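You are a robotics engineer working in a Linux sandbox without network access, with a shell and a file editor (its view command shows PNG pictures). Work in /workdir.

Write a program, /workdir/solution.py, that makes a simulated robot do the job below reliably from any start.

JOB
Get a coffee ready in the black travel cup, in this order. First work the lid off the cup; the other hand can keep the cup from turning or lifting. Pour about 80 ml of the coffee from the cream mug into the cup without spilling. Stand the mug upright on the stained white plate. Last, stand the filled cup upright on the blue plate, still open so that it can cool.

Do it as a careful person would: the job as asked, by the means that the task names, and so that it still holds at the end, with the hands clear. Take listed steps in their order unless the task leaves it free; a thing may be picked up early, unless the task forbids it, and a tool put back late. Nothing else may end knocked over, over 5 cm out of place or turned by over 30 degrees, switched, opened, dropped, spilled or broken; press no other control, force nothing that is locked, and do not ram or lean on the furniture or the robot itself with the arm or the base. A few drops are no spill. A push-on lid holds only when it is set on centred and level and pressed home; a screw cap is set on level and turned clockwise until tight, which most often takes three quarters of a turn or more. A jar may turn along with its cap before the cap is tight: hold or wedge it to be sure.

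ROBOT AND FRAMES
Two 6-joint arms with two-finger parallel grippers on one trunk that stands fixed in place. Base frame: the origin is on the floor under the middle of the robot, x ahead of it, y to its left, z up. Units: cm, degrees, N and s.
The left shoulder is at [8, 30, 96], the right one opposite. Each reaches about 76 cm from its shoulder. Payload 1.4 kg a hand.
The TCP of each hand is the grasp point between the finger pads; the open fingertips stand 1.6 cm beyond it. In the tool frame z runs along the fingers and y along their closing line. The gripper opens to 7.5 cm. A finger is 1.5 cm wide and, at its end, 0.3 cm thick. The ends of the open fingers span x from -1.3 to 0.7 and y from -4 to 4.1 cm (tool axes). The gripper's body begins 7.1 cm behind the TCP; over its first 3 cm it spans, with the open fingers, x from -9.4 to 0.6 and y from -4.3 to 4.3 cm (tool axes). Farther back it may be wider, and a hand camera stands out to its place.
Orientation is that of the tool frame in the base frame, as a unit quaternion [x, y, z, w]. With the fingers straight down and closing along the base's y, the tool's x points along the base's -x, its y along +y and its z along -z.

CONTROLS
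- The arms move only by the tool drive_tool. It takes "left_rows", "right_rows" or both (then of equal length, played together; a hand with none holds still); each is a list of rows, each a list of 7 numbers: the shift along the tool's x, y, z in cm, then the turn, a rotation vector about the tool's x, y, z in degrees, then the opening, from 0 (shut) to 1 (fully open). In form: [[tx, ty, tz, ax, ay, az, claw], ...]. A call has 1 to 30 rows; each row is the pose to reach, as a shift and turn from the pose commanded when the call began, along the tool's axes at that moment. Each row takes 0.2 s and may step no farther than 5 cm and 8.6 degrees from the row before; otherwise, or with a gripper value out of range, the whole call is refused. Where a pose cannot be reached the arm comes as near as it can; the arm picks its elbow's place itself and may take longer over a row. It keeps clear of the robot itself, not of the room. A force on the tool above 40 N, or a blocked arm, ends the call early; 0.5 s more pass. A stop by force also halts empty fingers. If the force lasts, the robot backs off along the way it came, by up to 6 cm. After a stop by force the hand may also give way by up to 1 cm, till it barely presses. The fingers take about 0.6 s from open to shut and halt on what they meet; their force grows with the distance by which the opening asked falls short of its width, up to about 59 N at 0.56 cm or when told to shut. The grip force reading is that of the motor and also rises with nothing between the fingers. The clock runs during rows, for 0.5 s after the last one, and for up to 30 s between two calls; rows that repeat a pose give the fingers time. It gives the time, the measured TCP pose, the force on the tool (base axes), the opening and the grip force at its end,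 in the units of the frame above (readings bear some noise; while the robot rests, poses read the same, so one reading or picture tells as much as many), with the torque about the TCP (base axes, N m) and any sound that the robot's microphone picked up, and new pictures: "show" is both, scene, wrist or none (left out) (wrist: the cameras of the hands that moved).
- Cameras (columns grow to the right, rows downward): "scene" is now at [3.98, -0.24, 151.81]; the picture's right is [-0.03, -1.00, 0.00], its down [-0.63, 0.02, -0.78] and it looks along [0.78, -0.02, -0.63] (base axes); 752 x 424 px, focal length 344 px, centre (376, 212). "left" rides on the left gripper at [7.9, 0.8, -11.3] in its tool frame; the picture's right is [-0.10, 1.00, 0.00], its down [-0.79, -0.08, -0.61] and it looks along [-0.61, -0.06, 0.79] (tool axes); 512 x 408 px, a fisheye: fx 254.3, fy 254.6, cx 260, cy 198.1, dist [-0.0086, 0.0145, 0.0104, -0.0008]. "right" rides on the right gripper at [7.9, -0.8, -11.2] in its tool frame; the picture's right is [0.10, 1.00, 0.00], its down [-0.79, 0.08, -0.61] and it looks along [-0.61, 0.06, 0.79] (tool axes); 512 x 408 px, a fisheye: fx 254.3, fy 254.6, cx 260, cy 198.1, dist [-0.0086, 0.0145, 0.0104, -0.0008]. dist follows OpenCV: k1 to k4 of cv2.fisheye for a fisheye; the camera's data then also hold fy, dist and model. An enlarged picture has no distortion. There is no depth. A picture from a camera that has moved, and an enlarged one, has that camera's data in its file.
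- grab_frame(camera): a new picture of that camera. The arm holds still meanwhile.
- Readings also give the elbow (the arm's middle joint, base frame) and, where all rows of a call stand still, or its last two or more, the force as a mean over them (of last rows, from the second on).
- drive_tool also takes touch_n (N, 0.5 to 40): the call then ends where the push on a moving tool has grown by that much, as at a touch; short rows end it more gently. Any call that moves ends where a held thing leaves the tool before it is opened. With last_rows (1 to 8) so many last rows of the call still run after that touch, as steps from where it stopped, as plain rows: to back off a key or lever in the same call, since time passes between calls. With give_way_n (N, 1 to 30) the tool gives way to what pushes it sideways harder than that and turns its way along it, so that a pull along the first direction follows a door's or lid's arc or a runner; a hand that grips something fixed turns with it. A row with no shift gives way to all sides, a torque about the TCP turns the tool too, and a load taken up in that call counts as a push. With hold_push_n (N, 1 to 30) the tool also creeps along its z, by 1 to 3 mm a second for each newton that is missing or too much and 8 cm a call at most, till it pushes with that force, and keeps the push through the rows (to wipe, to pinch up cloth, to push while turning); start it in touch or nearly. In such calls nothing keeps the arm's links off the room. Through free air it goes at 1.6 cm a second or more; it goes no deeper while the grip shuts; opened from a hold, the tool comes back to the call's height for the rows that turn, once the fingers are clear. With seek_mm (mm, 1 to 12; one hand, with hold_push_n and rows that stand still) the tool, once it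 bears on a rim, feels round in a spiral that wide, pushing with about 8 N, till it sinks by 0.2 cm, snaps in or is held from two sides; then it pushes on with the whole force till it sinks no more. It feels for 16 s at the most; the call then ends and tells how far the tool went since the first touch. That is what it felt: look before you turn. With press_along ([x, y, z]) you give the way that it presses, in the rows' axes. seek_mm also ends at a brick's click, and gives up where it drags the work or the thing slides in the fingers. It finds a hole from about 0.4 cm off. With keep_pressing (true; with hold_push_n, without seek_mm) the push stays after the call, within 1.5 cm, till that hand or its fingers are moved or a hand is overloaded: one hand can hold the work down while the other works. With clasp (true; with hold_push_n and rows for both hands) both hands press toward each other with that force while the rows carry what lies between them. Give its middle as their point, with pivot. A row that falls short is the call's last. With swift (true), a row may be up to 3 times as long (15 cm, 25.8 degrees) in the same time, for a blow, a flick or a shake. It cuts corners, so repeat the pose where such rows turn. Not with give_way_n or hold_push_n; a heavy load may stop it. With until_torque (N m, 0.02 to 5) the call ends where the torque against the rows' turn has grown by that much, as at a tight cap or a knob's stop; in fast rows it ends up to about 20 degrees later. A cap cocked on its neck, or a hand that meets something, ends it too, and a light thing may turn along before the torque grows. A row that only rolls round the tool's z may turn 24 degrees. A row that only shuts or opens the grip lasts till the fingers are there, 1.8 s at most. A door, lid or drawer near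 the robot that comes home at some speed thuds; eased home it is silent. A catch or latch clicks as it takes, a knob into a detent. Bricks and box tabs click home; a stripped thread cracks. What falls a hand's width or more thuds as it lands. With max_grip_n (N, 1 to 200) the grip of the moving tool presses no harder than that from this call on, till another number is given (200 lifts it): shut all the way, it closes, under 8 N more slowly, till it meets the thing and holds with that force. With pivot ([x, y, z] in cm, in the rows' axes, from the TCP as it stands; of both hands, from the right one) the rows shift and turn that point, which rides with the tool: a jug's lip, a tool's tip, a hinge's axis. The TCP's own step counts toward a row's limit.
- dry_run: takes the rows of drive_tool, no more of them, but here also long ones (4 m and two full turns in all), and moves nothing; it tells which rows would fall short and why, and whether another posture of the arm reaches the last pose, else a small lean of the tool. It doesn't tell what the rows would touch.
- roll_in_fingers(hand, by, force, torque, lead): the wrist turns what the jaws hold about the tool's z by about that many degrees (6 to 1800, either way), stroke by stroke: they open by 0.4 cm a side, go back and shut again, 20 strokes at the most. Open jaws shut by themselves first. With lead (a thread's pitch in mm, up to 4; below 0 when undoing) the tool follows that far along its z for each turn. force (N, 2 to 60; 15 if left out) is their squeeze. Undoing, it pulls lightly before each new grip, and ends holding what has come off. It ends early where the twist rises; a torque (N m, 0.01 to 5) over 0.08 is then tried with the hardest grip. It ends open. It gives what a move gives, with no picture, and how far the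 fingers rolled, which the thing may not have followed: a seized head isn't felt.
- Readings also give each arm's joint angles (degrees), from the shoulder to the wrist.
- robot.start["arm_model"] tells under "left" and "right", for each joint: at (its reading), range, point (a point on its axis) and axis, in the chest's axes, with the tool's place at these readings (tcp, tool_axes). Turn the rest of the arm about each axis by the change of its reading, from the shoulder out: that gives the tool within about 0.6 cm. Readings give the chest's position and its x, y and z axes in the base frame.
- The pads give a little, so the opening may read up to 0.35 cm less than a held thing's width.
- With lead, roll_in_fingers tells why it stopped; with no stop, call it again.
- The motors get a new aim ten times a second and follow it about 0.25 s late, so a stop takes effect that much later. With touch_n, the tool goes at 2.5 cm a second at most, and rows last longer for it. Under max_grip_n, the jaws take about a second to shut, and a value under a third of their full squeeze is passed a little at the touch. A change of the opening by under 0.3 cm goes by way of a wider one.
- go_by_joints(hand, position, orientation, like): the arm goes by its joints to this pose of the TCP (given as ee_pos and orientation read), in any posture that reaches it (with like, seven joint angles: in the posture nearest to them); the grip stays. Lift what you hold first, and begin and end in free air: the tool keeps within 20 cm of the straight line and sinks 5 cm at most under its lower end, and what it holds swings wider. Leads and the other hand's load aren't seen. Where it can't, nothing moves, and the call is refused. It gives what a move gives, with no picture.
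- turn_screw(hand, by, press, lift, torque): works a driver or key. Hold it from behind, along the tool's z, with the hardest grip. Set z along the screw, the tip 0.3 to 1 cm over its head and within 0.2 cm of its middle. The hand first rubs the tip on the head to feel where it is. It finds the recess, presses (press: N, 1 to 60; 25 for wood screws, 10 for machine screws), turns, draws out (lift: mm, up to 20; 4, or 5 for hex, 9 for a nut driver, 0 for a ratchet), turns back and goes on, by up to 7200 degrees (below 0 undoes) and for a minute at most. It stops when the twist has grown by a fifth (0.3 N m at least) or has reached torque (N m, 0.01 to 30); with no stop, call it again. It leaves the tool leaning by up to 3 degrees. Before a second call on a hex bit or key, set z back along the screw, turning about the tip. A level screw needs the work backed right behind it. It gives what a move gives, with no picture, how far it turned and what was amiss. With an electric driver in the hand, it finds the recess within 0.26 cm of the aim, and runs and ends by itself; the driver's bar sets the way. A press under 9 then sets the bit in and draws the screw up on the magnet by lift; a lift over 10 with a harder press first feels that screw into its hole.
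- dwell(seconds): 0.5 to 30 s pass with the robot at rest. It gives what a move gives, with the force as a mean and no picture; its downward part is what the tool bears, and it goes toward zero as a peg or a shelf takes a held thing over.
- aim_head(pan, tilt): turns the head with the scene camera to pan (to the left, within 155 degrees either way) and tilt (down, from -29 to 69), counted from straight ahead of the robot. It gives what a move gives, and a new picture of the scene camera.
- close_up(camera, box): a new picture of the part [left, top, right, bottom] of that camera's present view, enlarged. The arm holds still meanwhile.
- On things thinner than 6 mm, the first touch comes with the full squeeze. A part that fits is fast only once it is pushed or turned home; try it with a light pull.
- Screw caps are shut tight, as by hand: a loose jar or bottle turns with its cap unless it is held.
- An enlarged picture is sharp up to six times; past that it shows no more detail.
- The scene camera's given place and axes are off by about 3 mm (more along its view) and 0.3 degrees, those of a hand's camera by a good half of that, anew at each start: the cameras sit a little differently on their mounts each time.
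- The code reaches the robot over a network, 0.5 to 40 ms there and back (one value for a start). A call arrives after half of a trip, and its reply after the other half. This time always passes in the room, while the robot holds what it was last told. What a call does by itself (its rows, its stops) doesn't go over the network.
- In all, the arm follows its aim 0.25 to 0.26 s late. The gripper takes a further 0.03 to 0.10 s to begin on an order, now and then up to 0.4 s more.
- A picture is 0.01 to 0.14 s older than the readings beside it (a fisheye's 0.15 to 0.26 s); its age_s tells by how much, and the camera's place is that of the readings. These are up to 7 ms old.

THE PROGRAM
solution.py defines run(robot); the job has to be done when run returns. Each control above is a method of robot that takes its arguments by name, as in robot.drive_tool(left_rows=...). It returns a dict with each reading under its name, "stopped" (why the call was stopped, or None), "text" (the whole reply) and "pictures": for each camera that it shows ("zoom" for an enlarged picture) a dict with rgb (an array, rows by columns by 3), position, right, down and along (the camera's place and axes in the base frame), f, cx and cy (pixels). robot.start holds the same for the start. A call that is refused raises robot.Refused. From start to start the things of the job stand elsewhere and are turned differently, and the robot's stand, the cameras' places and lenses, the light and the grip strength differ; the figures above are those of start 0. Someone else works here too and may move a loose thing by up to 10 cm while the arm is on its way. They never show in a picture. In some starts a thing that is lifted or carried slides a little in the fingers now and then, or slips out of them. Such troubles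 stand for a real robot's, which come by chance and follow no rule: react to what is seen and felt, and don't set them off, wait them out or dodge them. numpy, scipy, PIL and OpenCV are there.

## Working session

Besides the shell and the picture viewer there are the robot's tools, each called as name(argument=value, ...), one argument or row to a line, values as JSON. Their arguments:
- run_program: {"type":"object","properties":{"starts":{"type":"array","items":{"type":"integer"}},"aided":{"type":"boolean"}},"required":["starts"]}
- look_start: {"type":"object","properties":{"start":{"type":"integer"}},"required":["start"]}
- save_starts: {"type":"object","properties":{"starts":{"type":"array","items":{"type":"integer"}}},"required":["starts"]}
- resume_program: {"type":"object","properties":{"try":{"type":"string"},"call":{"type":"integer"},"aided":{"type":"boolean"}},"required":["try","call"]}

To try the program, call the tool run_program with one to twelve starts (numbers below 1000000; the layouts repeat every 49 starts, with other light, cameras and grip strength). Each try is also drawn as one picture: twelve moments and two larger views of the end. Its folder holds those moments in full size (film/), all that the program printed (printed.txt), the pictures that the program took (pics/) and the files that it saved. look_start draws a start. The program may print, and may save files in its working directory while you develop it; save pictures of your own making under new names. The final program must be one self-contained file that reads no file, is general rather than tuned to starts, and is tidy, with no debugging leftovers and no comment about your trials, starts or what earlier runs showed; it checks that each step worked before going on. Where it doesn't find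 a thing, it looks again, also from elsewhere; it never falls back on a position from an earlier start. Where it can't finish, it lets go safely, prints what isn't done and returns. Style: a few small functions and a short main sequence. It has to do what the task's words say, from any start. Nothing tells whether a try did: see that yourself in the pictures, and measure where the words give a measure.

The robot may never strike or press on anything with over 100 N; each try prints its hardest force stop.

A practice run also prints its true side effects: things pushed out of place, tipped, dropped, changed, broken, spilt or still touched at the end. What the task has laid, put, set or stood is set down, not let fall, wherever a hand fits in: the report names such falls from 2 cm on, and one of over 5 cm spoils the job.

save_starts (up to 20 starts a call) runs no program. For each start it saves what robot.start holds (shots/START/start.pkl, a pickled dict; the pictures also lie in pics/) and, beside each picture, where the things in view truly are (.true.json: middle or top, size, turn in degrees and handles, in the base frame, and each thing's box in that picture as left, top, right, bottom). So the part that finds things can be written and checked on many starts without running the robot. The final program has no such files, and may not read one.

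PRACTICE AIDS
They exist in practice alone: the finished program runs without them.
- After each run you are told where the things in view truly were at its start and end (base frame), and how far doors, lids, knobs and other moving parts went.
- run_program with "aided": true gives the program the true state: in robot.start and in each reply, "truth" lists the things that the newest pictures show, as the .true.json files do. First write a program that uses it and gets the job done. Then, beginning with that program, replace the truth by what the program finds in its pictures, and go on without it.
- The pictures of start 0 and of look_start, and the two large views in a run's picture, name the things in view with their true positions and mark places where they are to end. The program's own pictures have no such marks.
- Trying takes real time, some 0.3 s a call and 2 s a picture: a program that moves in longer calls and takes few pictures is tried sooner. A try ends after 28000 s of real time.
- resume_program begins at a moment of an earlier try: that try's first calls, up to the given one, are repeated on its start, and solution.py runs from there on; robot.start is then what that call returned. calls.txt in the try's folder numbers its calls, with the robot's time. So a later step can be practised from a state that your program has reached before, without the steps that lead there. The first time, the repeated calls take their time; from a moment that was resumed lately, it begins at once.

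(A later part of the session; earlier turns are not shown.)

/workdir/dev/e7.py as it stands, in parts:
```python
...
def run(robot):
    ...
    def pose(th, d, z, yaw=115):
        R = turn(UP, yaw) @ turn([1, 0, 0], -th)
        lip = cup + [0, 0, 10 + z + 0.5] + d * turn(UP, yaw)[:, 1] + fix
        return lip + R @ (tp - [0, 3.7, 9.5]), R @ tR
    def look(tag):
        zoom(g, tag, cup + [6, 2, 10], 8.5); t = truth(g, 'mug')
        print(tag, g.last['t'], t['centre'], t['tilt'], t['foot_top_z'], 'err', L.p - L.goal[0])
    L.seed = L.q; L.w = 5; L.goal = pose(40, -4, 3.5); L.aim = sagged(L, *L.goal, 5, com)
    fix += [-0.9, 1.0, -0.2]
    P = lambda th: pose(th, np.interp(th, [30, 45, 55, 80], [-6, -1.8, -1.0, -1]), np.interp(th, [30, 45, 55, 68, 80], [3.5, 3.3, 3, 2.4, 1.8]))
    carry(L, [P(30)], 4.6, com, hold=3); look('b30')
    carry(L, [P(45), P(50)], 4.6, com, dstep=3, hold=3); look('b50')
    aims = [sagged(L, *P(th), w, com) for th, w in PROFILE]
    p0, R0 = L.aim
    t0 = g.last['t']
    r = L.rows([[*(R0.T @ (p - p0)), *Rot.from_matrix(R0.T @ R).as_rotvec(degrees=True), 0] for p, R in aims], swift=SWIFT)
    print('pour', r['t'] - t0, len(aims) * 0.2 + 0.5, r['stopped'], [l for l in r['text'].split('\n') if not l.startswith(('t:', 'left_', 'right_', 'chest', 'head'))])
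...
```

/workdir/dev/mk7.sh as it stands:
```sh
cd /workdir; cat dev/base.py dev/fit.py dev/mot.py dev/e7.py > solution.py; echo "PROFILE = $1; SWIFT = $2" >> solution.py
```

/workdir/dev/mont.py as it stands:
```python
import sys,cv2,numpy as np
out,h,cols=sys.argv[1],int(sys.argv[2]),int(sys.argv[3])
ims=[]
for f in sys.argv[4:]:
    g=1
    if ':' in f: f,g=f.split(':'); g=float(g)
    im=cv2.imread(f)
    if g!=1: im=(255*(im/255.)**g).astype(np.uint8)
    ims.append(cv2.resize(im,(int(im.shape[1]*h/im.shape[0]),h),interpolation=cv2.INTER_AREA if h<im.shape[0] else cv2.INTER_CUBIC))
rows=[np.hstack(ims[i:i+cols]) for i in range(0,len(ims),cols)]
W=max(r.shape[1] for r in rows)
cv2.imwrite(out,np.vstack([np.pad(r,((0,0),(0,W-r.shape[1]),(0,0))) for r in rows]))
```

View /workdir/pics/m.png

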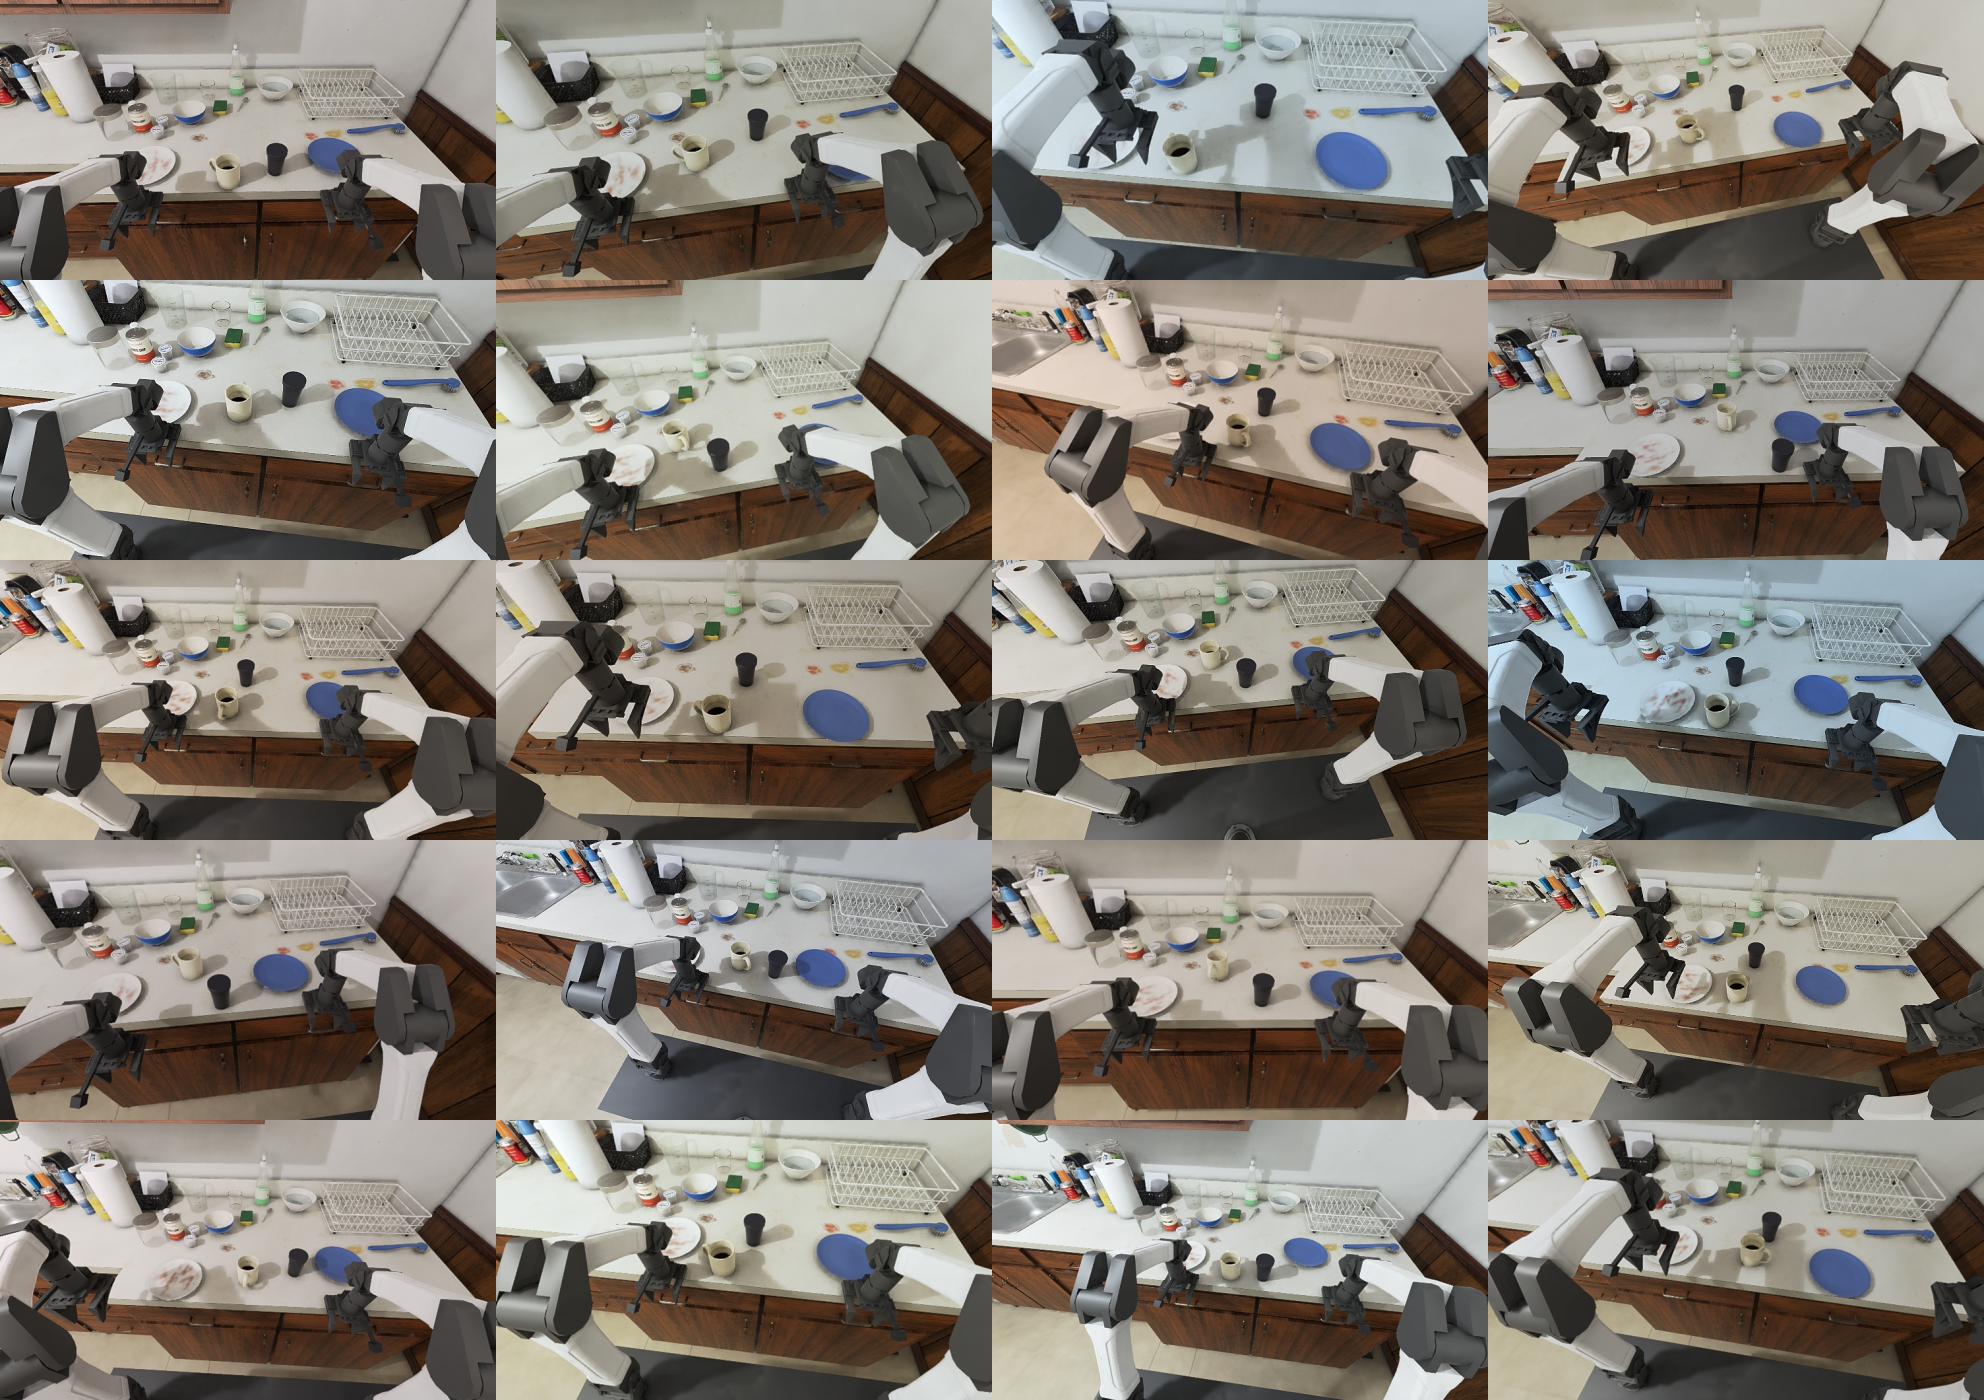

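```bash
cd /workdir; cat > dev/layouts.py <<'E'
import json,pickle,numpy as np
def layout(i):
    th=[]
    for c in ('scene','left','right'):
        th+=json.load(open(f'/workdir/shots/{i}/pics/000_{c}.true.json'))['things']
    g=lambda n,f=lambda t:True:next((t for t in th if t['name']==n and f(t)),None)
    m=g('mug'); y=np.radians(m['yaw'])
    w=g('side plate',lambda t:t['centre'][1]>0); b=g('side plate',lambda t:t['centre'][1]<0)
    d=g('utensil drawer') or g('coffee drawer')
    return dict(edge=d['handles'][0][0]+2,cup=g('travel cup')['centre'][:2],mug=[round(m['centre'][0]-1.8*np.cos(y),1),round(m['centre'][1]-1.8*np.sin(y),1),m['yaw']],white=w and w['centre'][:2],blue=b and b['centre'][:2],dy=g('utensil drawer')['centre'][1],others={t['name']:t['centre'] for t in th if t['name'] not in('mug','travel cup','side plate','travel cup lid','utensil drawer','coffee drawer')})
if __name__=='__main__':
    for i in range(20):
        s=pickle.load(open(f'/workdir/shots/{i}/start.pkl','rb'))
        print(i,str(layout(i)).replace('np.float64',''),s['left_ee_pos'],s['right_ee_pos'])
E
python dev/layouts.py; python - <<'E'
import pickle
s=pickle.load(open('/workdir/shots/2/start.pkl','rb'))
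print(s.keys()); print(s['text']); print(s['arm_model'])
print({k:v for k,v in s['pictures']['left'].items() if k!='rgb'})
E
```

```text
0 {'edge': 51.8, 'cup': [61.1, -11.5], 'mug': [(56.7), (4.8), 62.0], 'white': [63.7, 34.6], 'blue': [67.6, -34.8], 'dy': 26.5, 'others': {'coffee pod': [81.5, 35.5, 93.6]}} [39.64, 30.29, 88.83] [39.73, -29.93, 88.62]
1 {'edge': 36.8, 'cup': [62.2, -15.1], 'mug': [(52.6), (6.7), 81.0], 'white': [49.7, 32.8], 'blue': [46.8, -42.7], 'dy': 21.5, 'others': {'coffee pod': [74.0, 30.5, 93.6], 'pod jar': [69.0, 49.0, 97.5], 'food can': [73.0, 39.0, 96.8]}} [30.57, 30.01, 88.59] [30.08, -24.58, 88.36]
2 {'edge': 31.8, 'cup': [60.2, -2.3], 'mug': [(37.1), (20.1), 36.0], 'white': [42.3, 45.9], 'blue': [42.3, -28.2], 'dy': 36.5, 'others': {'coffee pod': [69.0, 45.5, 93.6], 'dish brush': [63.5, -48.5, 93.4], 'can lid': [68.0, 54.0, 102.4], 'cereal bowl': [74.0, 34.0, 94.8]}} [30.61, 30.07, 103.33] [23.76, -46.09, 103.41]
3 {'edge': 36.8, 'cup': [63.9, -13.4], 'mug': [(50.0), (8.7), -129.0], 'white': [48.9, 34.5], 'blue': [44.7, -35.8], 'dy': 21.5, 'others': {'coffee pod': [74.0, 30.5, 93.6], 'pod jar lid': [69.0, 49.0, 102.8], 'can lid': [73.0, 39.0, 102.4], 'pod jar': [69.0, 49.0, 97.5], 'food can': [73.0, 39.0, 96.8]}} [30.64, 29.8, 103.37] [23.79, -46.08, 103.42]
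4 {'edge': 36.8, 'cup': [55.9, -7.7], 'mug': [(49.2), (8.5), -5.0], 'white': [49.4, 34.5], 'blue': [53.2, -31.7], 'dy': 31.5, 'others': {'coffee pod': [66.5, 40.5, 93.6]}} [30.19, 30.25, 88.97] [30.68, -30.02, 88.48]
5 {'edge': 36.8, 'cup': [45.2, -1.3], 'mug': [(57.4), (13.0), -148.0], 'white': [49.2, 30.7], 'blue': [47.0, -39.5], 'dy': 26.5, 'others': {'coffee pod': [74.0, 35.5, 93.6]}} [30.71, 29.8, 88.5] [29.98, -24.62, 88.43]
6 {'edge': 36.8, 'cup': [62.7, 6.2], 'mug': [(47.0), (13.5), -136.0], 'white': [49.1, 38.4], 'blue': [51.7, -21.9], 'dy': 31.5, 'others': {'coffee pod': [66.5, 40.5, 93.6]}} [30.21, 24.56, 88.49] [30.72, -30.25, 88.46]
7 {'edge': 46.8, 'cup': [50.5, -16.4], 'mug': [(72.7), (1.9), -168.0], 'white': [56.2, 28.8], 'blue': [69.6, -27.6], 'dy': 21.5, 'others': {}} [30.54, 29.75, 88.56] [39.8, -30.08, 88.46]
8 {'edge': 36.8, 'cup': [61.1, 3.0], 'mug': [(45.8), (9.3), 165.0], 'white': [49.7, 32.5], 'blue': [51.0, -31.3], 'dy': 31.5, 'others': {'coffee pod': [74.0, 40.5, 93.6]}} [30.73, 30.0, 88.5] [30.64, -29.92, 88.46]
9 {'edge': 36.8, 'cup': [59.5, 0.8], 'mug': [(41.4), (8.9), 72.0], 'white': [48.9, 34.2], 'blue': [44.7, -27.1], 'dy': 31.5, 'others': {'coffee pod': [66.5, 40.5, 93.6]}} [30.45, 30.15, 103.3] [23.71, -46.29, 103.49]
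10 {'edge': 36.8, 'cup': [46.3, -7.9], 'mug': [(58.5), (5.2), -94.0], 'white': [48.2, 24.9], 'blue': [52.1, -38.8], 'dy': 21.5, 'others': {'coffee pod': [74.0, 30.5, 93.6]}} [29.95, 24.44, 88.49] [30.39, -29.88, 88.44]
dict_keys(['stopped', 'text', 't', 'left_ee_pos', 'left_orientation', 'left_force', 'left_moment', 'left_gripper_width', 'left_grasp_force', 'left_joint angles', 'left_elbow', 'right_ee_pos', 'right_orientation', 'right_force', 'right_moment', 'right_gripper_width', 'right_grasp_force', 'right_joint angles', 'right_elbow', 'chest position', 'chest axes', 'head pan, tilt', 'pictures', 'arm_model'])
t: 0.0
left_ee_pos: [30.61, 30.07, 103.33]
left_orientation: [0.003, 1.0, 0.003, 0.003]
left_force: [0.5, 0.7, 0.2]
left_moment: [0.06, 0.01, -0.01]
left_gripper_width: 7.52
left_grasp_force: 0.1
left_joint angles: [0.1, 4.8, 0.0, 87.4, 87.6, 90.3, -0.2]
left_elbow: [10.32, 29.92, 122.27]
right_ee_pos: [23.76, -46.09, 103.41]
right_orientation: [0.003, 1.0, 0.001, 0.003]
right_force: [-0.2, -0.2, 0.0]
right_moment: [-0.01, 0.02, -0.03]
right_gripper_width: 7.47
right_grasp_force: 0.1
right_joint angles: [-36.2, 1.3, 0.0, 90.8, 87.7, 89.7, -35.9]
right_elbow: [8.15, -31.43, 122.21]
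chest position: [-0.01, -0.01, 95.99]
chest axes: [[1.0, 0.0, 0.0], [0.0, 1.0, 0.0], [0.0, 0.0, 1.0]]
head pan, tilt: [4.9, 52.8]
{'left': {'at': [0.06, 4.77, 0.0, 87.4, 87.56, 90.28, -0.22], 'range': [[-148.0, 173.0], [-88.0, 118.0], [0.0, 0.0], [2.0, 175.0], [-88.0, 88.0], [2.0, 178.0], [-118.0, 118.0]], 'point': [[6.0, 30.0, -4.09], [8.0, 30.0, 0.0], [8.0, 30.0, 0.0], [10.19, 29.99, 26.31], [34.9, 29.97, 31.38], [38.89, 29.97, 23.99], [34.96, 29.99, 20.45]], 'axis': [[0.0, 0.0, -1.0], [0.0011, 1.0, 0.0], [0.0, 0.0, 0.0], [0.0011, 1.0, 0.0], [0.0011, 1.0, 0.0], [1.0, -0.0011, 0.0047], [-0.0047, -0.0049, 1.0]], 'slides': [False, False, False, False, False, False, False], 'tcp': [30.62, 30.07, 7.33], 'tool_axes': [[-1.0, 0.0049, -0.0047], [0.0049, 1.0, 0.0049], [0.0047, 0.0049, -1.0]]}, 'right': {'at': [-36.21, 1.35, 0.0, 90.76, 87.7, 89.72, -35.86], 'range': [[-148.0, 173.0], [-88.0, 118.0], [0.0, 0.0], [2.0, 175.0], [-88.0, 88.0], [2.0, 178.0], [-118.0, 118.0]], 'point': [[6.0, -30.0, -4.09], [7.62, -31.18, 0.0], [7.62, -31.18, 0.0], [8.12, -31.55, 26.39], [28.05, -46.14, 31.49], [31.25, -48.49, 24.1], [28.09, -46.15, 20.56]], 'axis': [[0.0, 0.0, 1.0], [0.5908, 0.8068, 0.0], [0.0, 0.0, 0.0], [0.5908, 0.8068, 0.0], [0.5908, 0.8068, 0.0], [-0.8068, 0.5908, -0.0034], [0.0057, 0.0019, -1.0]], 'slides': [False, False, False, False, False, False, False], 'tcp': [23.76, -46.1, 7.43], 'tool_axes': [[-1.0, 0.0061, -0.0056], [0.0061, 1.0, 0.002], [0.0057, 0.0019, -1.0]]}}
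{'position': array([ 22.71,  30.81, 114.54]), 'right': array([0.1019, 0.9947, 0.0056]), 'down': array([ 0.783 , -0.0836,  0.6163]), 'along': array([ 0.6136, -0.0585, -0.7875]), 'f': 254.3, 'cx': 260.0, 'cy': 198.1, 'fy': 254.6, 'dist': array([-0.0086,  0.0145,  0.0104, -0.0008]), 'model': 'fisheye', 'age_s': 0.241}Traceback (most recent call last):
  File "/workdir/dev/layouts.py", line 14, in <module>
    print(i,str(layout(i)).replace('np.float64',''),s['left_ee_pos'],s['right_ee_pos'])
                ~~~~~~^^^
  File "/workdir/dev/layouts.py", line 10, in layout
    return dict(edge=d['handles'][0][0]+2,cup=g('travel cup')['centre'][:2],mug=[round(m['centre'][0]-1.8*np.cos(y),1),round(m['centre'][1]-1.8*np.sin(y),1),m['yaw']],white=w and w['centre'][:2],blue=b and b['centre'][:2],dy=g('utensil drawer')['centre'][1],others={t['name']:t['centre'] for t in th if t['name'] not in('mug','travel cup','side plate','travel cup lid','utensil drawer','coffee drawer')})
                                                                                                                                                                                                                                 ~~~~~~~~~~~~~~~~~~~^^^^^^^^^^
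TypeError: 'NoneType' object is not subscriptable
```

```bash
cd /workdir; python dev/mont.py pics/m.png 424 3 runs/010_start5/{b30,b50,e50,e30}.png runs/009_start5/{inz,in}.png; cat dev/e4.py dev/e5.py dev/e6.py | head -220
```

```text
def run(robot):
    np.set_printoptions(precision=2, suppress=True)
    g = Rig(robot); L, Rt = g.left, g.right
    g.scene = g.snap('s', 'scene'); Rt.claw = 0; L.claw = 0
    cup = np.array([44.9, -1.3, 91.4])
    for k in range(9):
        rows = {}
        for a, s in ((L, 1), (Rt, -1)):
            rows[a.side + '_rows'] = [[*map(float, a.R.T @ UP * s * 0.25 * i), 0, 0, 0, 0] for i in range(1, 5)]
        r = g.call('drive_tool', **rows)
        print(k, L.p, L.read('force'), Rt.p, Rt.read('force'), r['stopped'], r.get('sound'), [l for l in r['text'].split('\n') if 'sound' in l or 'heard' in l])
        zoom(g, f'p{k}', cup + [0, 0, 8], 10); tshow(g, 'travel cup', 'travel cup lid')
        t, c = truth(g, 'travel cup lid'), truth(g, 'travel cup')
        if t and c and t['centre'][2] - c['centre'][2] > 6: break
def mug_truth(g):
    t = truth(g, 'mug'); d = turn(UP, t['yaw'])[:, 0]
    return np.array(t['centre']) - 1.9 * d - [0, 0, 4.7], t['yaw']
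def run(robot):
    np.set_printoptions(precision=2, suppress=True)
    g = Rig(robot); L, Rt = g.left, g.right
    g.scene = g.snap('s', 'scene'); Rt.claw = 0; L.claw = 0
    cup = np.array([45.1, -1.0, 91.4])
    follow(Rt, [(Rt.p + [0, 0, 2.5], Rt.R)])
    follow(L, [(L.p + [0, 1, 2], L.R), (L.p + [-2, 10, 4], L.R), ([43, 13, 103], hand_axes(-40, 42))])
    follow(L, [([43, 13, 92], hand_axes(-40, 42))], step=0.5, touch_n=3); L.show('down')
    g.snap('s1', 'scene'); tshow(g, 'travel cup', 'travel cup lid')
    L.grip(1); g.snap('l1', 'left'); tshow(g, 'travel cup', 'travel cup lid')
    follow(L, [(L.p + [-2, 2, 3], L.R), (L.p + [-2, 2, 16], L.R)])
    Rt.grip(1); g.snap('r1', 'right')
    follow(Rt, [(Rt.p + [0.5, -7, 0.5], Rt.R), (Rt.p + [0.5, -18, 6], Rt.R)])
    g.snap('s2', 'scene'); tshow(g, 'travel cup', 'travel cup lid')
    mug, yaw = mug_truth(g)
    A = hand_axes(0, 50)
    follow(L, [(mug + [-8, 3.7, 14], A)])
    p, Q = see(L, 'l2', MUG, creaminess, mug)
    L.claw = 0.45
    settle(L, p + Q @ [-0.4, 3.6, 12.5], Q @ A)
    settle(L, p + Q @ [-0.4, 3.6, 8.4], Q @ A, step=1)
    g.snap('l3', 'left')
    L.grip(0, max_grip_n=40); L.show('pinch'); g.snap('r2', 'right'); tshow(g, 'mug')
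    follow(L, [(L.p + [0, 0, 5], L.R)], step=1); L.show('lift'); g.snap('r3', 'right'); tshow(g, 'mug'); print(truth(g, 'mug'))
    c = p * [1, 1, 0]
    follow(L, [(c + turn(UP, -k) @ (L.p - c), turn(UP, -k) @ L.R) for k in range(10, 71, 10)]); L.show('turned'); g.snap('r4', 'right'); tshow(g, 'mug')
    follow(L, [(L.p - [0, 0, 5], L.R)], step=0.6); L.show('down'); g.snap('r5', 'right'); tshow(g, 'mug')
    L.grip(0.45)
    follow(L, [(L.p + [0, 0, 6], L.R), (L.p + [-12, 10, 8], hand_axes(-38, 35))], step=1.5)
    g.snap('s3', 'scene'); tshow(g, 'mug')
    mug, yaw = mug_truth(g)
    A = hand_axes(yaw + 180, 35); d = turn(UP, yaw)[:, 0]; L.claw = 0.6
    follow(L, [(mug + 13 * d + [0, 0, 8], A)])
    p, Q = see(L, 'l4', MUG, creaminess, mug)
    settle(L, p + Q @ (10.5 * d + [0, 0, 5.5]), Q @ A)
    settle(L, p + Q @ (6.9 * d + [0, 0, 5.2]), Q @ A, step=1)
    L.grip(0, max_grip_n=200); L.show('handle'); g.snap('r6', 'right'); tshow(g, 'mug')
    follow(L, [(L.p + [0, 0, 6], L.R)], step=1); L.show('lift'); g.snap('r7', 'right'); tshow(g, 'mug'); print(truth(g, 'mug'))
    g.snap('l5', 'left'); g.snap('s4', 'scene')
KP = np.array([80, 80, 80, 10, 10, 10.])
LOG = []
def sagged(a, p, R, w, com):
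    q = a.chain.solve(p, R, a.seed)
    assert q is not None, (p, R)
    a.seed = q
    _, _, pts, ax = a.chain.forward(q)
    tau = np.cross(ax, p + R @ com - pts)[:, 2] * w / 100
    a.tau = tau
    a.qc = q + np.degrees(tau / KP)
    return a.chain.forward(a.qc)[:2]
def carry(a, poses, w, com, step=2, dstep=5, hold=0):
    dense = []; p1, R1 = a.goal
    for p, R in poses:
        rv = Rot.from_matrix(R1.T @ R).as_rotvec()
        n = int(max(1, np.ceil(max(np.linalg.norm(p - p1) / step, np.degrees(np.linalg.norm(rv)) / dstep))))
        dense += [(p1 + (p - p1) * k / n, R1 @ Rot.from_rotvec(rv * k / n).as_matrix()) for k in range(1, n + 1)]
        p1, R1 = p, R
    dense += dense[-1:] * hold
    aims = [sagged(a, p, R, a.w + (w - a.w) * min(1, (i + 1) / min(5, len(dense))), com) for i, (p, R) in enumerate(dense)]
    a.goal, a.w = dense[-1], w
    for i in range(0, len(aims), 30):
        p0, R0 = a.aim
        r = a.rows([[*(R0.T @ (p - p0)), *Rot.from_matrix(R0.T @ R).as_rotvec(degrees=True), a.claw] for p, R in aims[i:i + 30]])
        a.aim = aims[i:i + 30][-1]
        note = [l for l in r['text'].split('\n') if not l.startswith(('t:', 'left_', 'right_', 'chest', 'head')) and 'joints allow' not in l]
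        if note: print('   note:', note)
    LOG.append((a.qc, a.q, a.tau, a.seed))
def run(robot):
    np.set_printoptions(precision=2, suppress=True)
    g = Rig(robot); L, Rt = g.left, g.right
    g.scene = g.snap('s', 'scene'); L.claw = 0
    cup = np.array([44.9, -1.0, 91.4])
    L.goal = L.aim = (L.p, L.R); L.seed = L.q; L.w = 0
    Rm = Rot.from_rotvec(np.cross(UP, np.radians([-1.44, -1.4, 0]))).as_matrix() @ turn(UP, 160); pm = np.array([56.48, 15.28, 91.8])
    tp, tR = Rm.T @ (L.p - pm), Rm.T @ L.R
    com = tR.T @ ([0, 0, 4] - tp)
    fix = np.zeros(3)
    def pose(th, d, z, yaw=115):
        R = turn(UP, yaw) @ turn([1, 0, 0], -th)
        lip = cup + [0, 0, 10 + z + 0.5] + d * turn(UP, yaw)[:, 1] + fix
        return lip + R @ (tp - [0, 3.7, 9.5]), R @ tR
    def look(tag):
        zoom(g, tag, cup + [3, 1, 11], 8.5); t = truth(g, 'mug')
        print(tag, g.last['t'], t['centre'], t['tilt'], t['foot_top_z'], 'err', L.p - L.goal[0], L.q - L.seed)
    carry(L, [(L.p + [0, 0, 4.5], L.R)], 5, com, step=0.6); look('lift')
    carry(L, [pose(0, -10, 3.5), pose(15, -8, 3.5), pose(30, -6, 3.5)], 5, com, hold=3); look('t30')
    carry(L, [pose(40, -4, 3.5)], 5, com, dstep=3, hold=3); look('t40')
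    for th in (46, 50, 53, 56, 59, 62, 65, 68, 71):
        carry(L, [pose(th, np.interp(th, [45, 55, 68], [-1.8, -1.2, -1]), np.interp(th, [45, 55, 68], [3.3, 3, 2.5]))], 5, com, step=0.5, dstep=0.7); look(f't{th}a')
        g.call('dwell', seconds=3); look(f't{th}b')
    carry(L, [pose(55, -1.2, 3), pose(45, -2, 3.5), pose(30, -6, 3.5)], 5, com, dstep=2, hold=3); look('e30')
    carry(L, [pose(0, -10, 3.5)], 5, com, hold=3); look('e0')
    pickle.dump(LOG, open('log.pkl', 'wb'))
    follow(Rt, [(cup + [0.5, -5, 14], hand_axes(95, 35, 180))]); g.snap('in', 'right'); g.snap('inz', 'right', [160, 40, 360, 200])
```

View /workdir/pics/m.png

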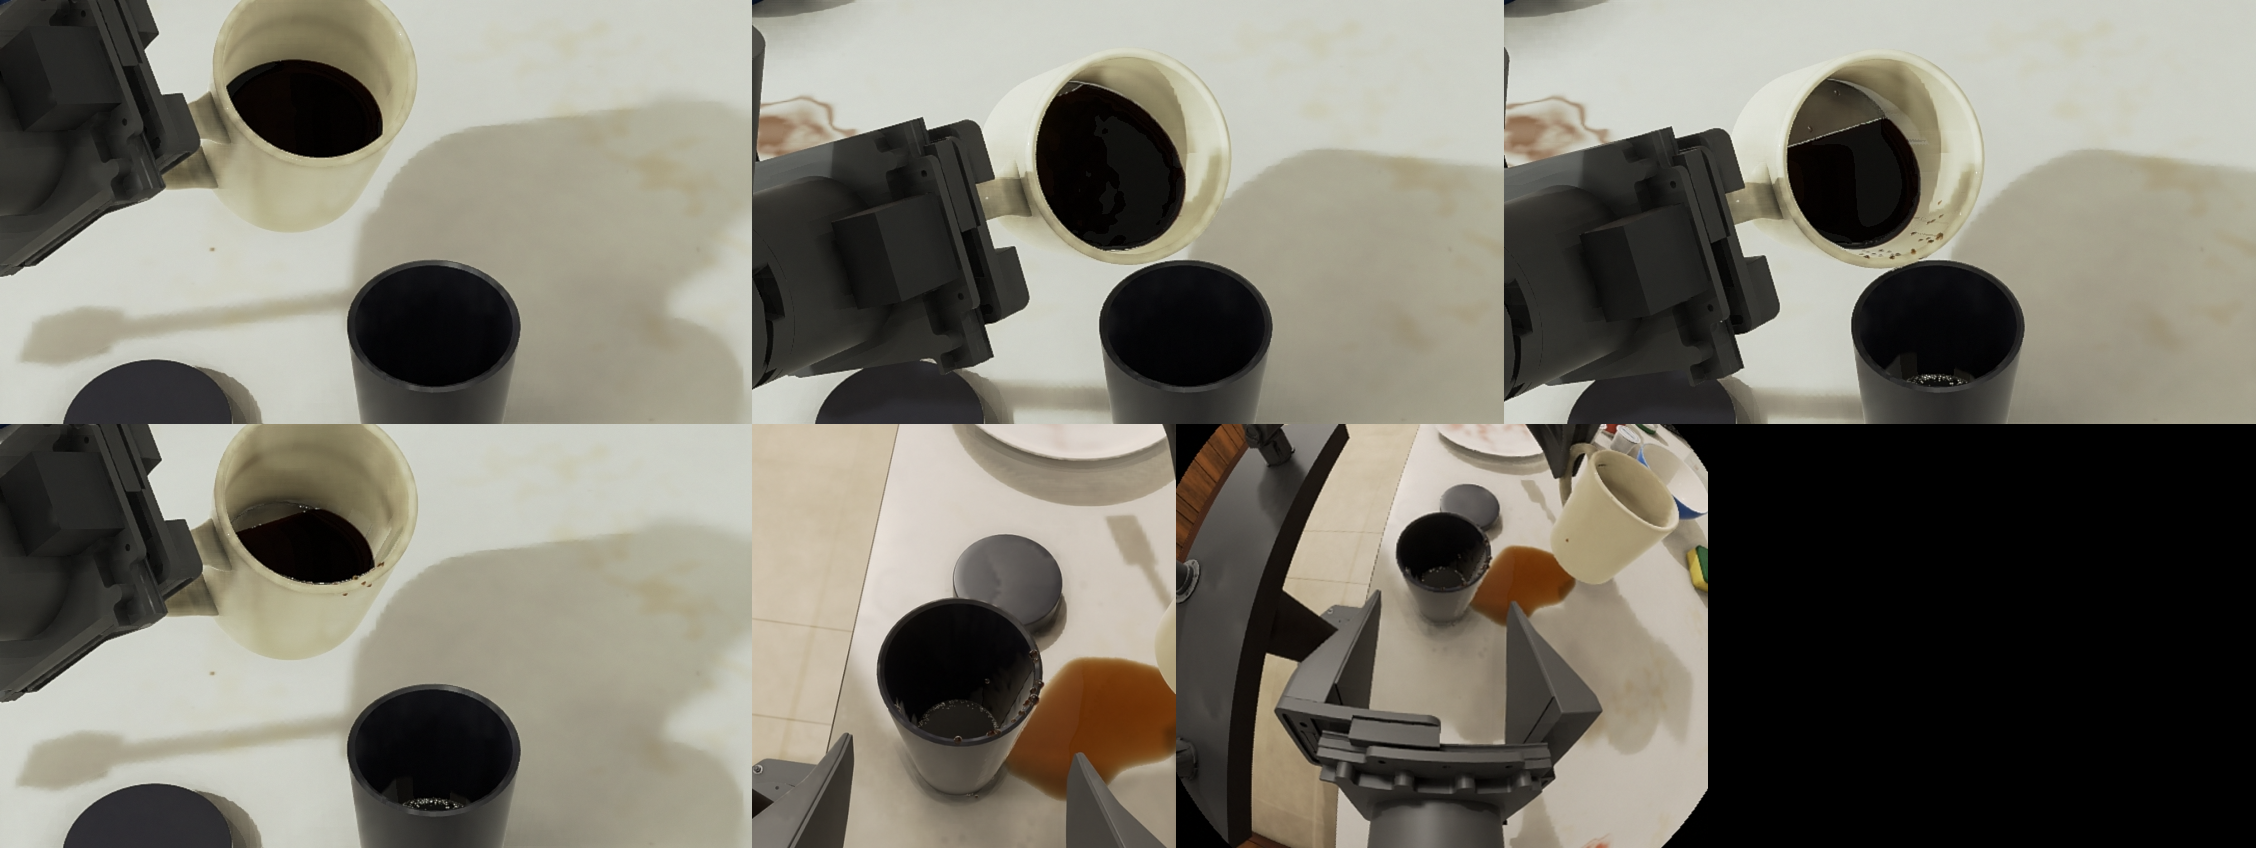

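```bash
cd /workdir; sed -i "s/dy=g('utensil drawer')\['centre'\]\[1\]/dy=d['centre'][1]+(0 if d['name'][0]=='u' else 65)/" dev/layouts.py; python dev/layouts.py | tail -9 | cut -c1-150
sed 's/cup = np.array(\[44.9, -1.0, 91.4\])/cup = np.array([52.9, 0.0, 91.4])/' dev/e7.py > dev/e8.py
sed 's/e7/e8/' dev/mk7.sh > dev/mk8.sh; tail -1 runs/010_start5/solution.py; sh dev/mk8.sh "$(tail -1 runs/010_start5/solution.py | sed 's/PROFILE = //; s/; SWIFT.*//')" False; tail -1 solution.py
```

```text
11 {'edge': 36.8, 'cup': [60.6, 8.4], 'mug': [(41.5), (11.9), -70.0], 'white': [46.5, 31.8], 'blue': [57.0, -24.8], 'dy': 31.5, 'others': {'coffee pod
12 {'edge': 46.8, 'cup': [51.0, 2.2], 'mug': [(66.7), (12.4), 65.0], 'white': [58.0, 39.1], 'blue': [62.3, -19.9], 'dy': 31.5, 'others': {}} [30.62, 2
13 {'edge': 36.8, 'cup': [48.5, -1.2], 'mug': [(50.7), (13.6), -138.0], 'white': [48.5, 41.7], 'blue': [54.9, -19.2], 'dy': 31.5, 'others': {'coffee p
14 {'edge': 51.8, 'cup': [60.1, -8.9], 'mug': [(75.0), (7.2), 159.0], 'white': [62.0, 30.9], 'blue': [65.2, -37.1], 'dy': 26.5, 'others': {'coffee pod
15 {'edge': 31.8, 'cup': [59.2, 0.2], 'mug': [(40.6), (6.0), -36.0], 'white': [43.1, 26.8], 'blue': [50.3, -27.7], 'dy': 26.5, 'others': {'coffee pod'
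16 {'edge': 36.8, 'cup': [52.7, -15.4], 'mug': [(48.5), (3.2), 174.0], 'white': [46.2, 30.9], 'blue': [57.2, -34.4], 'dy': 21.5, 'others': {}} [23.83,
17 {'edge': 36.8, 'cup': [55.7, 4.2], 'mug': [(42.8), (12.8), 67.0], 'white': [53.0, 33.0], 'blue': [51.6, -27.4], 'dy': 31.5, 'others': {'coffee pod'
18 {'edge': 46.8, 'cup': [54.0, -2.3], 'mug': [(54.0), (11.2), 20.0], 'white': [61.2, 34.2], 'blue': [70.9, -21.3], 'dy': 31.5, 'others': {'coffee pod
19 {'edge': 36.8, 'cup': [59.7, -2.6], 'mug': [(47.8), (3.0), -111.0], 'white': [49.1, 33.8], 'blue': [46.0, -27.3], 'dy': 31.5, 'others': {'coffee po
PROFILE = [(56,4.6),(63.5,4.6),(71,4.4),(78.5,4.2),(80,4.0),(80,3.8),(72.5,3.8),(65,3.8),(57.5,3.8),(50,3.8)]; SWIFT = False
PROFILE = [(56,4.6),(63.5,4.6),(71,4.4),(78.5,4.2),(80,4.0),(80,3.8),(72.5,3.8),(65,3.8),(57.5,3.8),(50,3.8)]; SWIFT = False
```

resume_program(
  try="009_start5",
  call=86,
  aided=true,
)

```text
start 5: the program ran to its end; ended at 94 s after 10 calls; force stops 0; side effects: used mug is still touched; picture: runs/011_start5/film.png
truly, at the start (base frame, cm): travel cup middle [45.2, -1.3, 96.4], turned -41.0 degrees; mug middle [55.9, 12.0, 96.1], turned -148.0 degrees; side plate middle [49.2, 30.7, 92.4], turned -83.0 degrees; side plate middle [47.0, -39.5, 92.4], turned 126.0 degrees; utensil drawer middle [57.6, 26.5, 75.9], slid to 0.0 (shut 0.0, open 38.0); travel cup lid middle [45.2, -1.3, 101.0], turned -41.0 degrees; coffee drawer middle [57.6, -38.5, 75.9], slid to 0.0 (shut 0.0, open 38.0); coffee pod middle [66.5, 35.5, 93.6], turned -90.0 degrees; coffee pod middle [74.0, 35.5, 93.6], turned -50.0 degrees
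truly, at the end (base frame, cm): travel cup middle [44.9, -1.0, 96.4], turned -40.0 degrees; mug middle [54.2, 5.9, 102.5], turned 116.0 degrees; side plate middle [49.2, 30.7, 92.4], turned -83.0 degrees; side plate middle [47.0, -39.5, 92.4], turned 126.0 degrees; travel cup lid middle [46.6, 11.0, 92.1], turned -14.0 degrees; coffee pod middle [66.5, 35.5, 93.6], turned -90.0 degrees; utensil drawer middle [57.6, 26.5, 75.9], slid to 0.0 (shut 0.0, open 38.0); cereal bowl middle [79.0, 24.0, 94.8], turned -90.0 degrees; coffee pod middle [74.0, 35.5, 93.6], turned -50.0 degrees; coffee drawer middle [57.6, -38.5, 75.9], slid to 0.0 (shut 0.0, open 38.0); sponge middle [88.0, 11.0, 93.0]; can lid middle [73.0, 44.0, 102.4], turned -90.0 degrees; food can middle [73.0, 44.0, 96.8], turned -90.0 degrees
truly, parts that move: utensil drawer slides from 0 (shut) to 380 (open) mm: 0 at the start, 0 to 0 on the way, 0 at the end; coffee drawer slides from 0 (shut) to 380 (open) mm: 0 at the start, 0 to 0 on the way, 0 at the end
b30 84.8 [54.1, 6.0, 102.8] 28 [96.7, 108.9] err [-7.71 -0.87  0.41]
b50 87.3 [50.7, 4.2, 103.7] 47 [97.6, 109.8] err [-7.4  -0.95  0.13]
pour 2.6000000000000085 2.5 None ["left joints allow a turn about the tool's z of: [50.0, -180.0]"]
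e50 91.6 [50.3, 4.1, 104.0] 48 [97.9, 110.1] err [-7.75 -0.88  0.28]
e30 94.3 [54.2, 5.9, 102.5] 28 [96.4, 108.6] err [-7.67 -0.94  0.11]
```

```bash
cd /workdir; sed 's/fix += \[-0.9, 1.0, -0.2\]/fix += [7.5, 2.0, -0.2]/; s/cup + \[6, 2, 10\], 8.5/cup + [13, 4, 12], 8.5/' dev/e7.py > dev/e8.py; sh dev/mk8.sh "$(tail -1 runs/010_start5/solution.py | sed 's/PROFILE = //; s/; SWIFT.*//')" False; tail -1 solution.py
```

```text
PROFILE = [(56,4.6),(63.5,4.6),(71,4.4),(78.5,4.2),(80,4.0),(80,3.8),(72.5,3.8),(65,3.8),(57.5,3.8),(50,3.8)]; SWIFT = False
```

resume_program(
  try="009_start5",
  call=86,
  aided=true,
)

```text
start 5: the program ran to its end; ended at 95 s after 10 calls; force stops 0; side effects: spilled 59 ml or g; used mug is still touched; something was spilt; picture: runs/012_start5/film.png
truly, at the start (base frame, cm): travel cup middle [45.2, -1.3, 96.4], turned -41.0 degrees; mug middle [55.9, 12.0, 96.1], turned -148.0 degrees; side plate middle [49.2, 30.7, 92.4], turned -83.0 degrees; side plate middle [47.0, -39.5, 92.4], turned 126.0 degrees; utensil drawer middle [57.6, 26.5, 75.9], slid to 0.0 (shut 0.0, open 38.0); travel cup lid middle [45.2, -1.3, 101.0], turned -41.0 degrees; coffee drawer middle [57.6, -38.5, 75.9], slid to 0.0 (shut 0.0, open 38.0); coffee pod middle [66.5, 35.5, 93.6], turned -90.0 degrees; coffee pod middle [74.0, 35.5, 93.6], turned -50.0 degrees
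truly, at the end (base frame, cm): travel cup middle [44.9, -1.0, 96.4], turned -40.0 degrees; mug middle [62.5, 7.1, 102.4], turned 116.0 degrees; side plate middle [49.2, 30.7, 92.4], turned -83.0 degrees; side plate middle [47.0, -39.5, 92.4], turned 126.0 degrees; travel cup lid middle [46.6, 11.0, 92.1], turned -14.0 degrees; cereal bowl middle [79.0, 24.0, 94.8], turned -90.0 degrees; coffee pod middle [66.5, 35.5, 93.6], turned -90.0 degrees; sponge middle [88.0, 11.0, 93.0]; utensil drawer middle [57.6, 26.5, 75.9], slid to 0.0 (shut 0.0, open 38.0); can lid middle [73.0, 44.0, 102.4], turned -90.0 degrees; food can middle [73.0, 44.0, 96.8], turned -90.0 degrees; coffee drawer middle [57.6, -38.5, 75.9], slid to 0.0 (shut 0.0, open 38.0); teaspoon middle [93.0, 0.0, 92.1], turned -20.0 degrees; tumbler middle [100.0, 18.0, 96.0], turned -90.0 degrees; pod jar lid middle [69.0, 54.0, 102.8], turned -28.0 degrees; pod jar middle [69.0, 54.0, 97.5], turned -28.0 degrees
truly, parts that move: utensil drawer slides from 0 (shut) to 380 (open) mm: 0 at the start, 0 to 0 on the way, 0 at the end; coffee drawer slides from 0 (shut) to 380 (open) mm: 0 at the start, 0 to 0 on the way, 0 at the end
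b30 85.2 [62.7, 7.2, 103.2] 28 [97.1, 109.3] err [0.38 0.33 0.82]
b50 87.7 [59.1, 5.3, 103.4] 46 [97.3, 109.6] err [ 0.62  0.17 -0.16]
pour 2.5999999999999943 2.5 None ["left joints allow a turn about the tool's z of: [50.0, -180.0]"]
e50 92.0 [58.8, 5.2, 104.2] 49 [97.8, 110.5] err [0.26 0.2  0.77]
e30 94.8 [62.5, 7.1, 102.4] 29 [96.0, 108.8] err [0.28 0.2  0.41]
```

```bash
cd /workdir; sh dev/mk8.sh "[(56,4.6),(63.5,4.6),(71,4.4),(78.5,4.2),(86,4.0),(93,3.6),(100,3.3)]+[(100,3.3)]*12+[(93,3.3),(86,3.3),(79,3.3),(72.5,3.3),(65,3.3),(57.5,3.3),(50,3.3)]" False; tail -1 solution.py
```

```text
PROFILE = [(56,4.6),(63.5,4.6),(71,4.4),(78.5,4.2),(86,4.0),(93,3.6),(100,3.3)]+[(100,3.3)]*12+[(93,3.3),(86,3.3),(79,3.3),(72.5,3.3),(65,3.3),(57.5,3.3),(50,3.3)]; SWIFT = False
```

resume_program(
  try="009_start5",
  call=86,
  aided=true,
)

```text
start 5: the program ran to its end; ended at 98 s after 10 calls; force stops 0; side effects: spilled 119 ml or g; used mug is still touched; something was spilt; picture: runs/013_start5/film.png
truly, at the start (base frame, cm): travel cup middle [45.2, -1.3, 96.4], turned -41.0 degrees; mug middle [55.9, 12.0, 96.1], turned -148.0 degrees; side plate middle [49.2, 30.7, 92.4], turned -83.0 degrees; side plate middle [47.0, -39.5, 92.4], turned 126.0 degrees; utensil drawer middle [57.6, 26.5, 75.9], slid to 0.0 (shut 0.0, open 38.0); travel cup lid middle [45.2, -1.3, 101.0], turned -41.0 degrees; coffee drawer middle [57.6, -38.5, 75.9], slid to 0.0 (shut 0.0, open 38.0); coffee pod middle [66.5, 35.5, 93.6], turned -90.0 degrees; coffee pod middle [74.0, 35.5, 93.6], turned -50.0 degrees
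truly, at the end (base frame, cm): travel cup middle [44.9, -1.0, 96.4], turned -40.0 degrees; mug middle [62.8, 7.0, 103.6], turned 116.0 degrees; side plate middle [49.2, 30.7, 92.4], turned -83.0 degrees; side plate middle [47.0, -39.5, 92.4], turned 126.0 degrees; travel cup lid middle [46.6, 11.0, 92.1], turned -14.0 degrees; cereal bowl middle [79.0, 24.0, 94.8], turned -90.0 degrees; coffee pod middle [66.5, 35.5, 93.6], turned -90.0 degrees; sponge middle [88.0, 11.0, 93.0]; utensil drawer middle [57.6, 26.5, 75.9], slid to 0.0 (shut 0.0, open 38.0); can lid middle [73.0, 44.0, 102.4], turned -90.0 degrees; food can middle [73.0, 44.0, 96.8], turned -90.0 degrees; coffee drawer middle [57.6, -38.5, 75.9], slid to 0.0 (shut 0.0, open 38.0); teaspoon middle [93.0, 0.0, 92.1], turned -20.0 degrees; tumbler middle [100.0, 18.0, 96.0], turned -90.0 degrees; pod jar lid middle [69.0, 54.0, 102.8], turned -28.0 degrees; pod jar middle [69.0, 54.0, 97.5], turned -28.0 degrees
truly, parts that move: utensil drawer slides from 0 (shut) to 380 (open) mm: 0 at the start, 0 to 0 on the way, 0 at the end; coffee drawer slides from 0 (shut) to 380 (open) mm: 0 at the start, 0 to 0 on the way, 0 at the end
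b30 85.1 [62.6, 7.1, 103.1] 28 [97.0, 109.3] err [0.36 0.31 0.78]
b50 87.7 [59.2, 5.3, 103.5] 47 [97.3, 109.6] err [ 0.65  0.15 -0.1 ]
pour 5.799999999999997 5.7 None ["left joints allow a turn about the tool's z of: [50.0, -180.0]"]
e50 95.2 [58.8, 5.1, 104.8] 48 [98.6, 111.0] err [0.26 0.17 1.04]
e30 98.0 [62.8, 7.0, 103.6] 29 [97.4, 109.8] err [0.48 0.1  1.11]
```

```bash
cd /workdir; python dev/mont.py pics/m.png 424 3 runs/012_start5/{b30,b50,e50,e30}.png runs/013_start5/{e50,e30}.png
```

```text
(no output)
```

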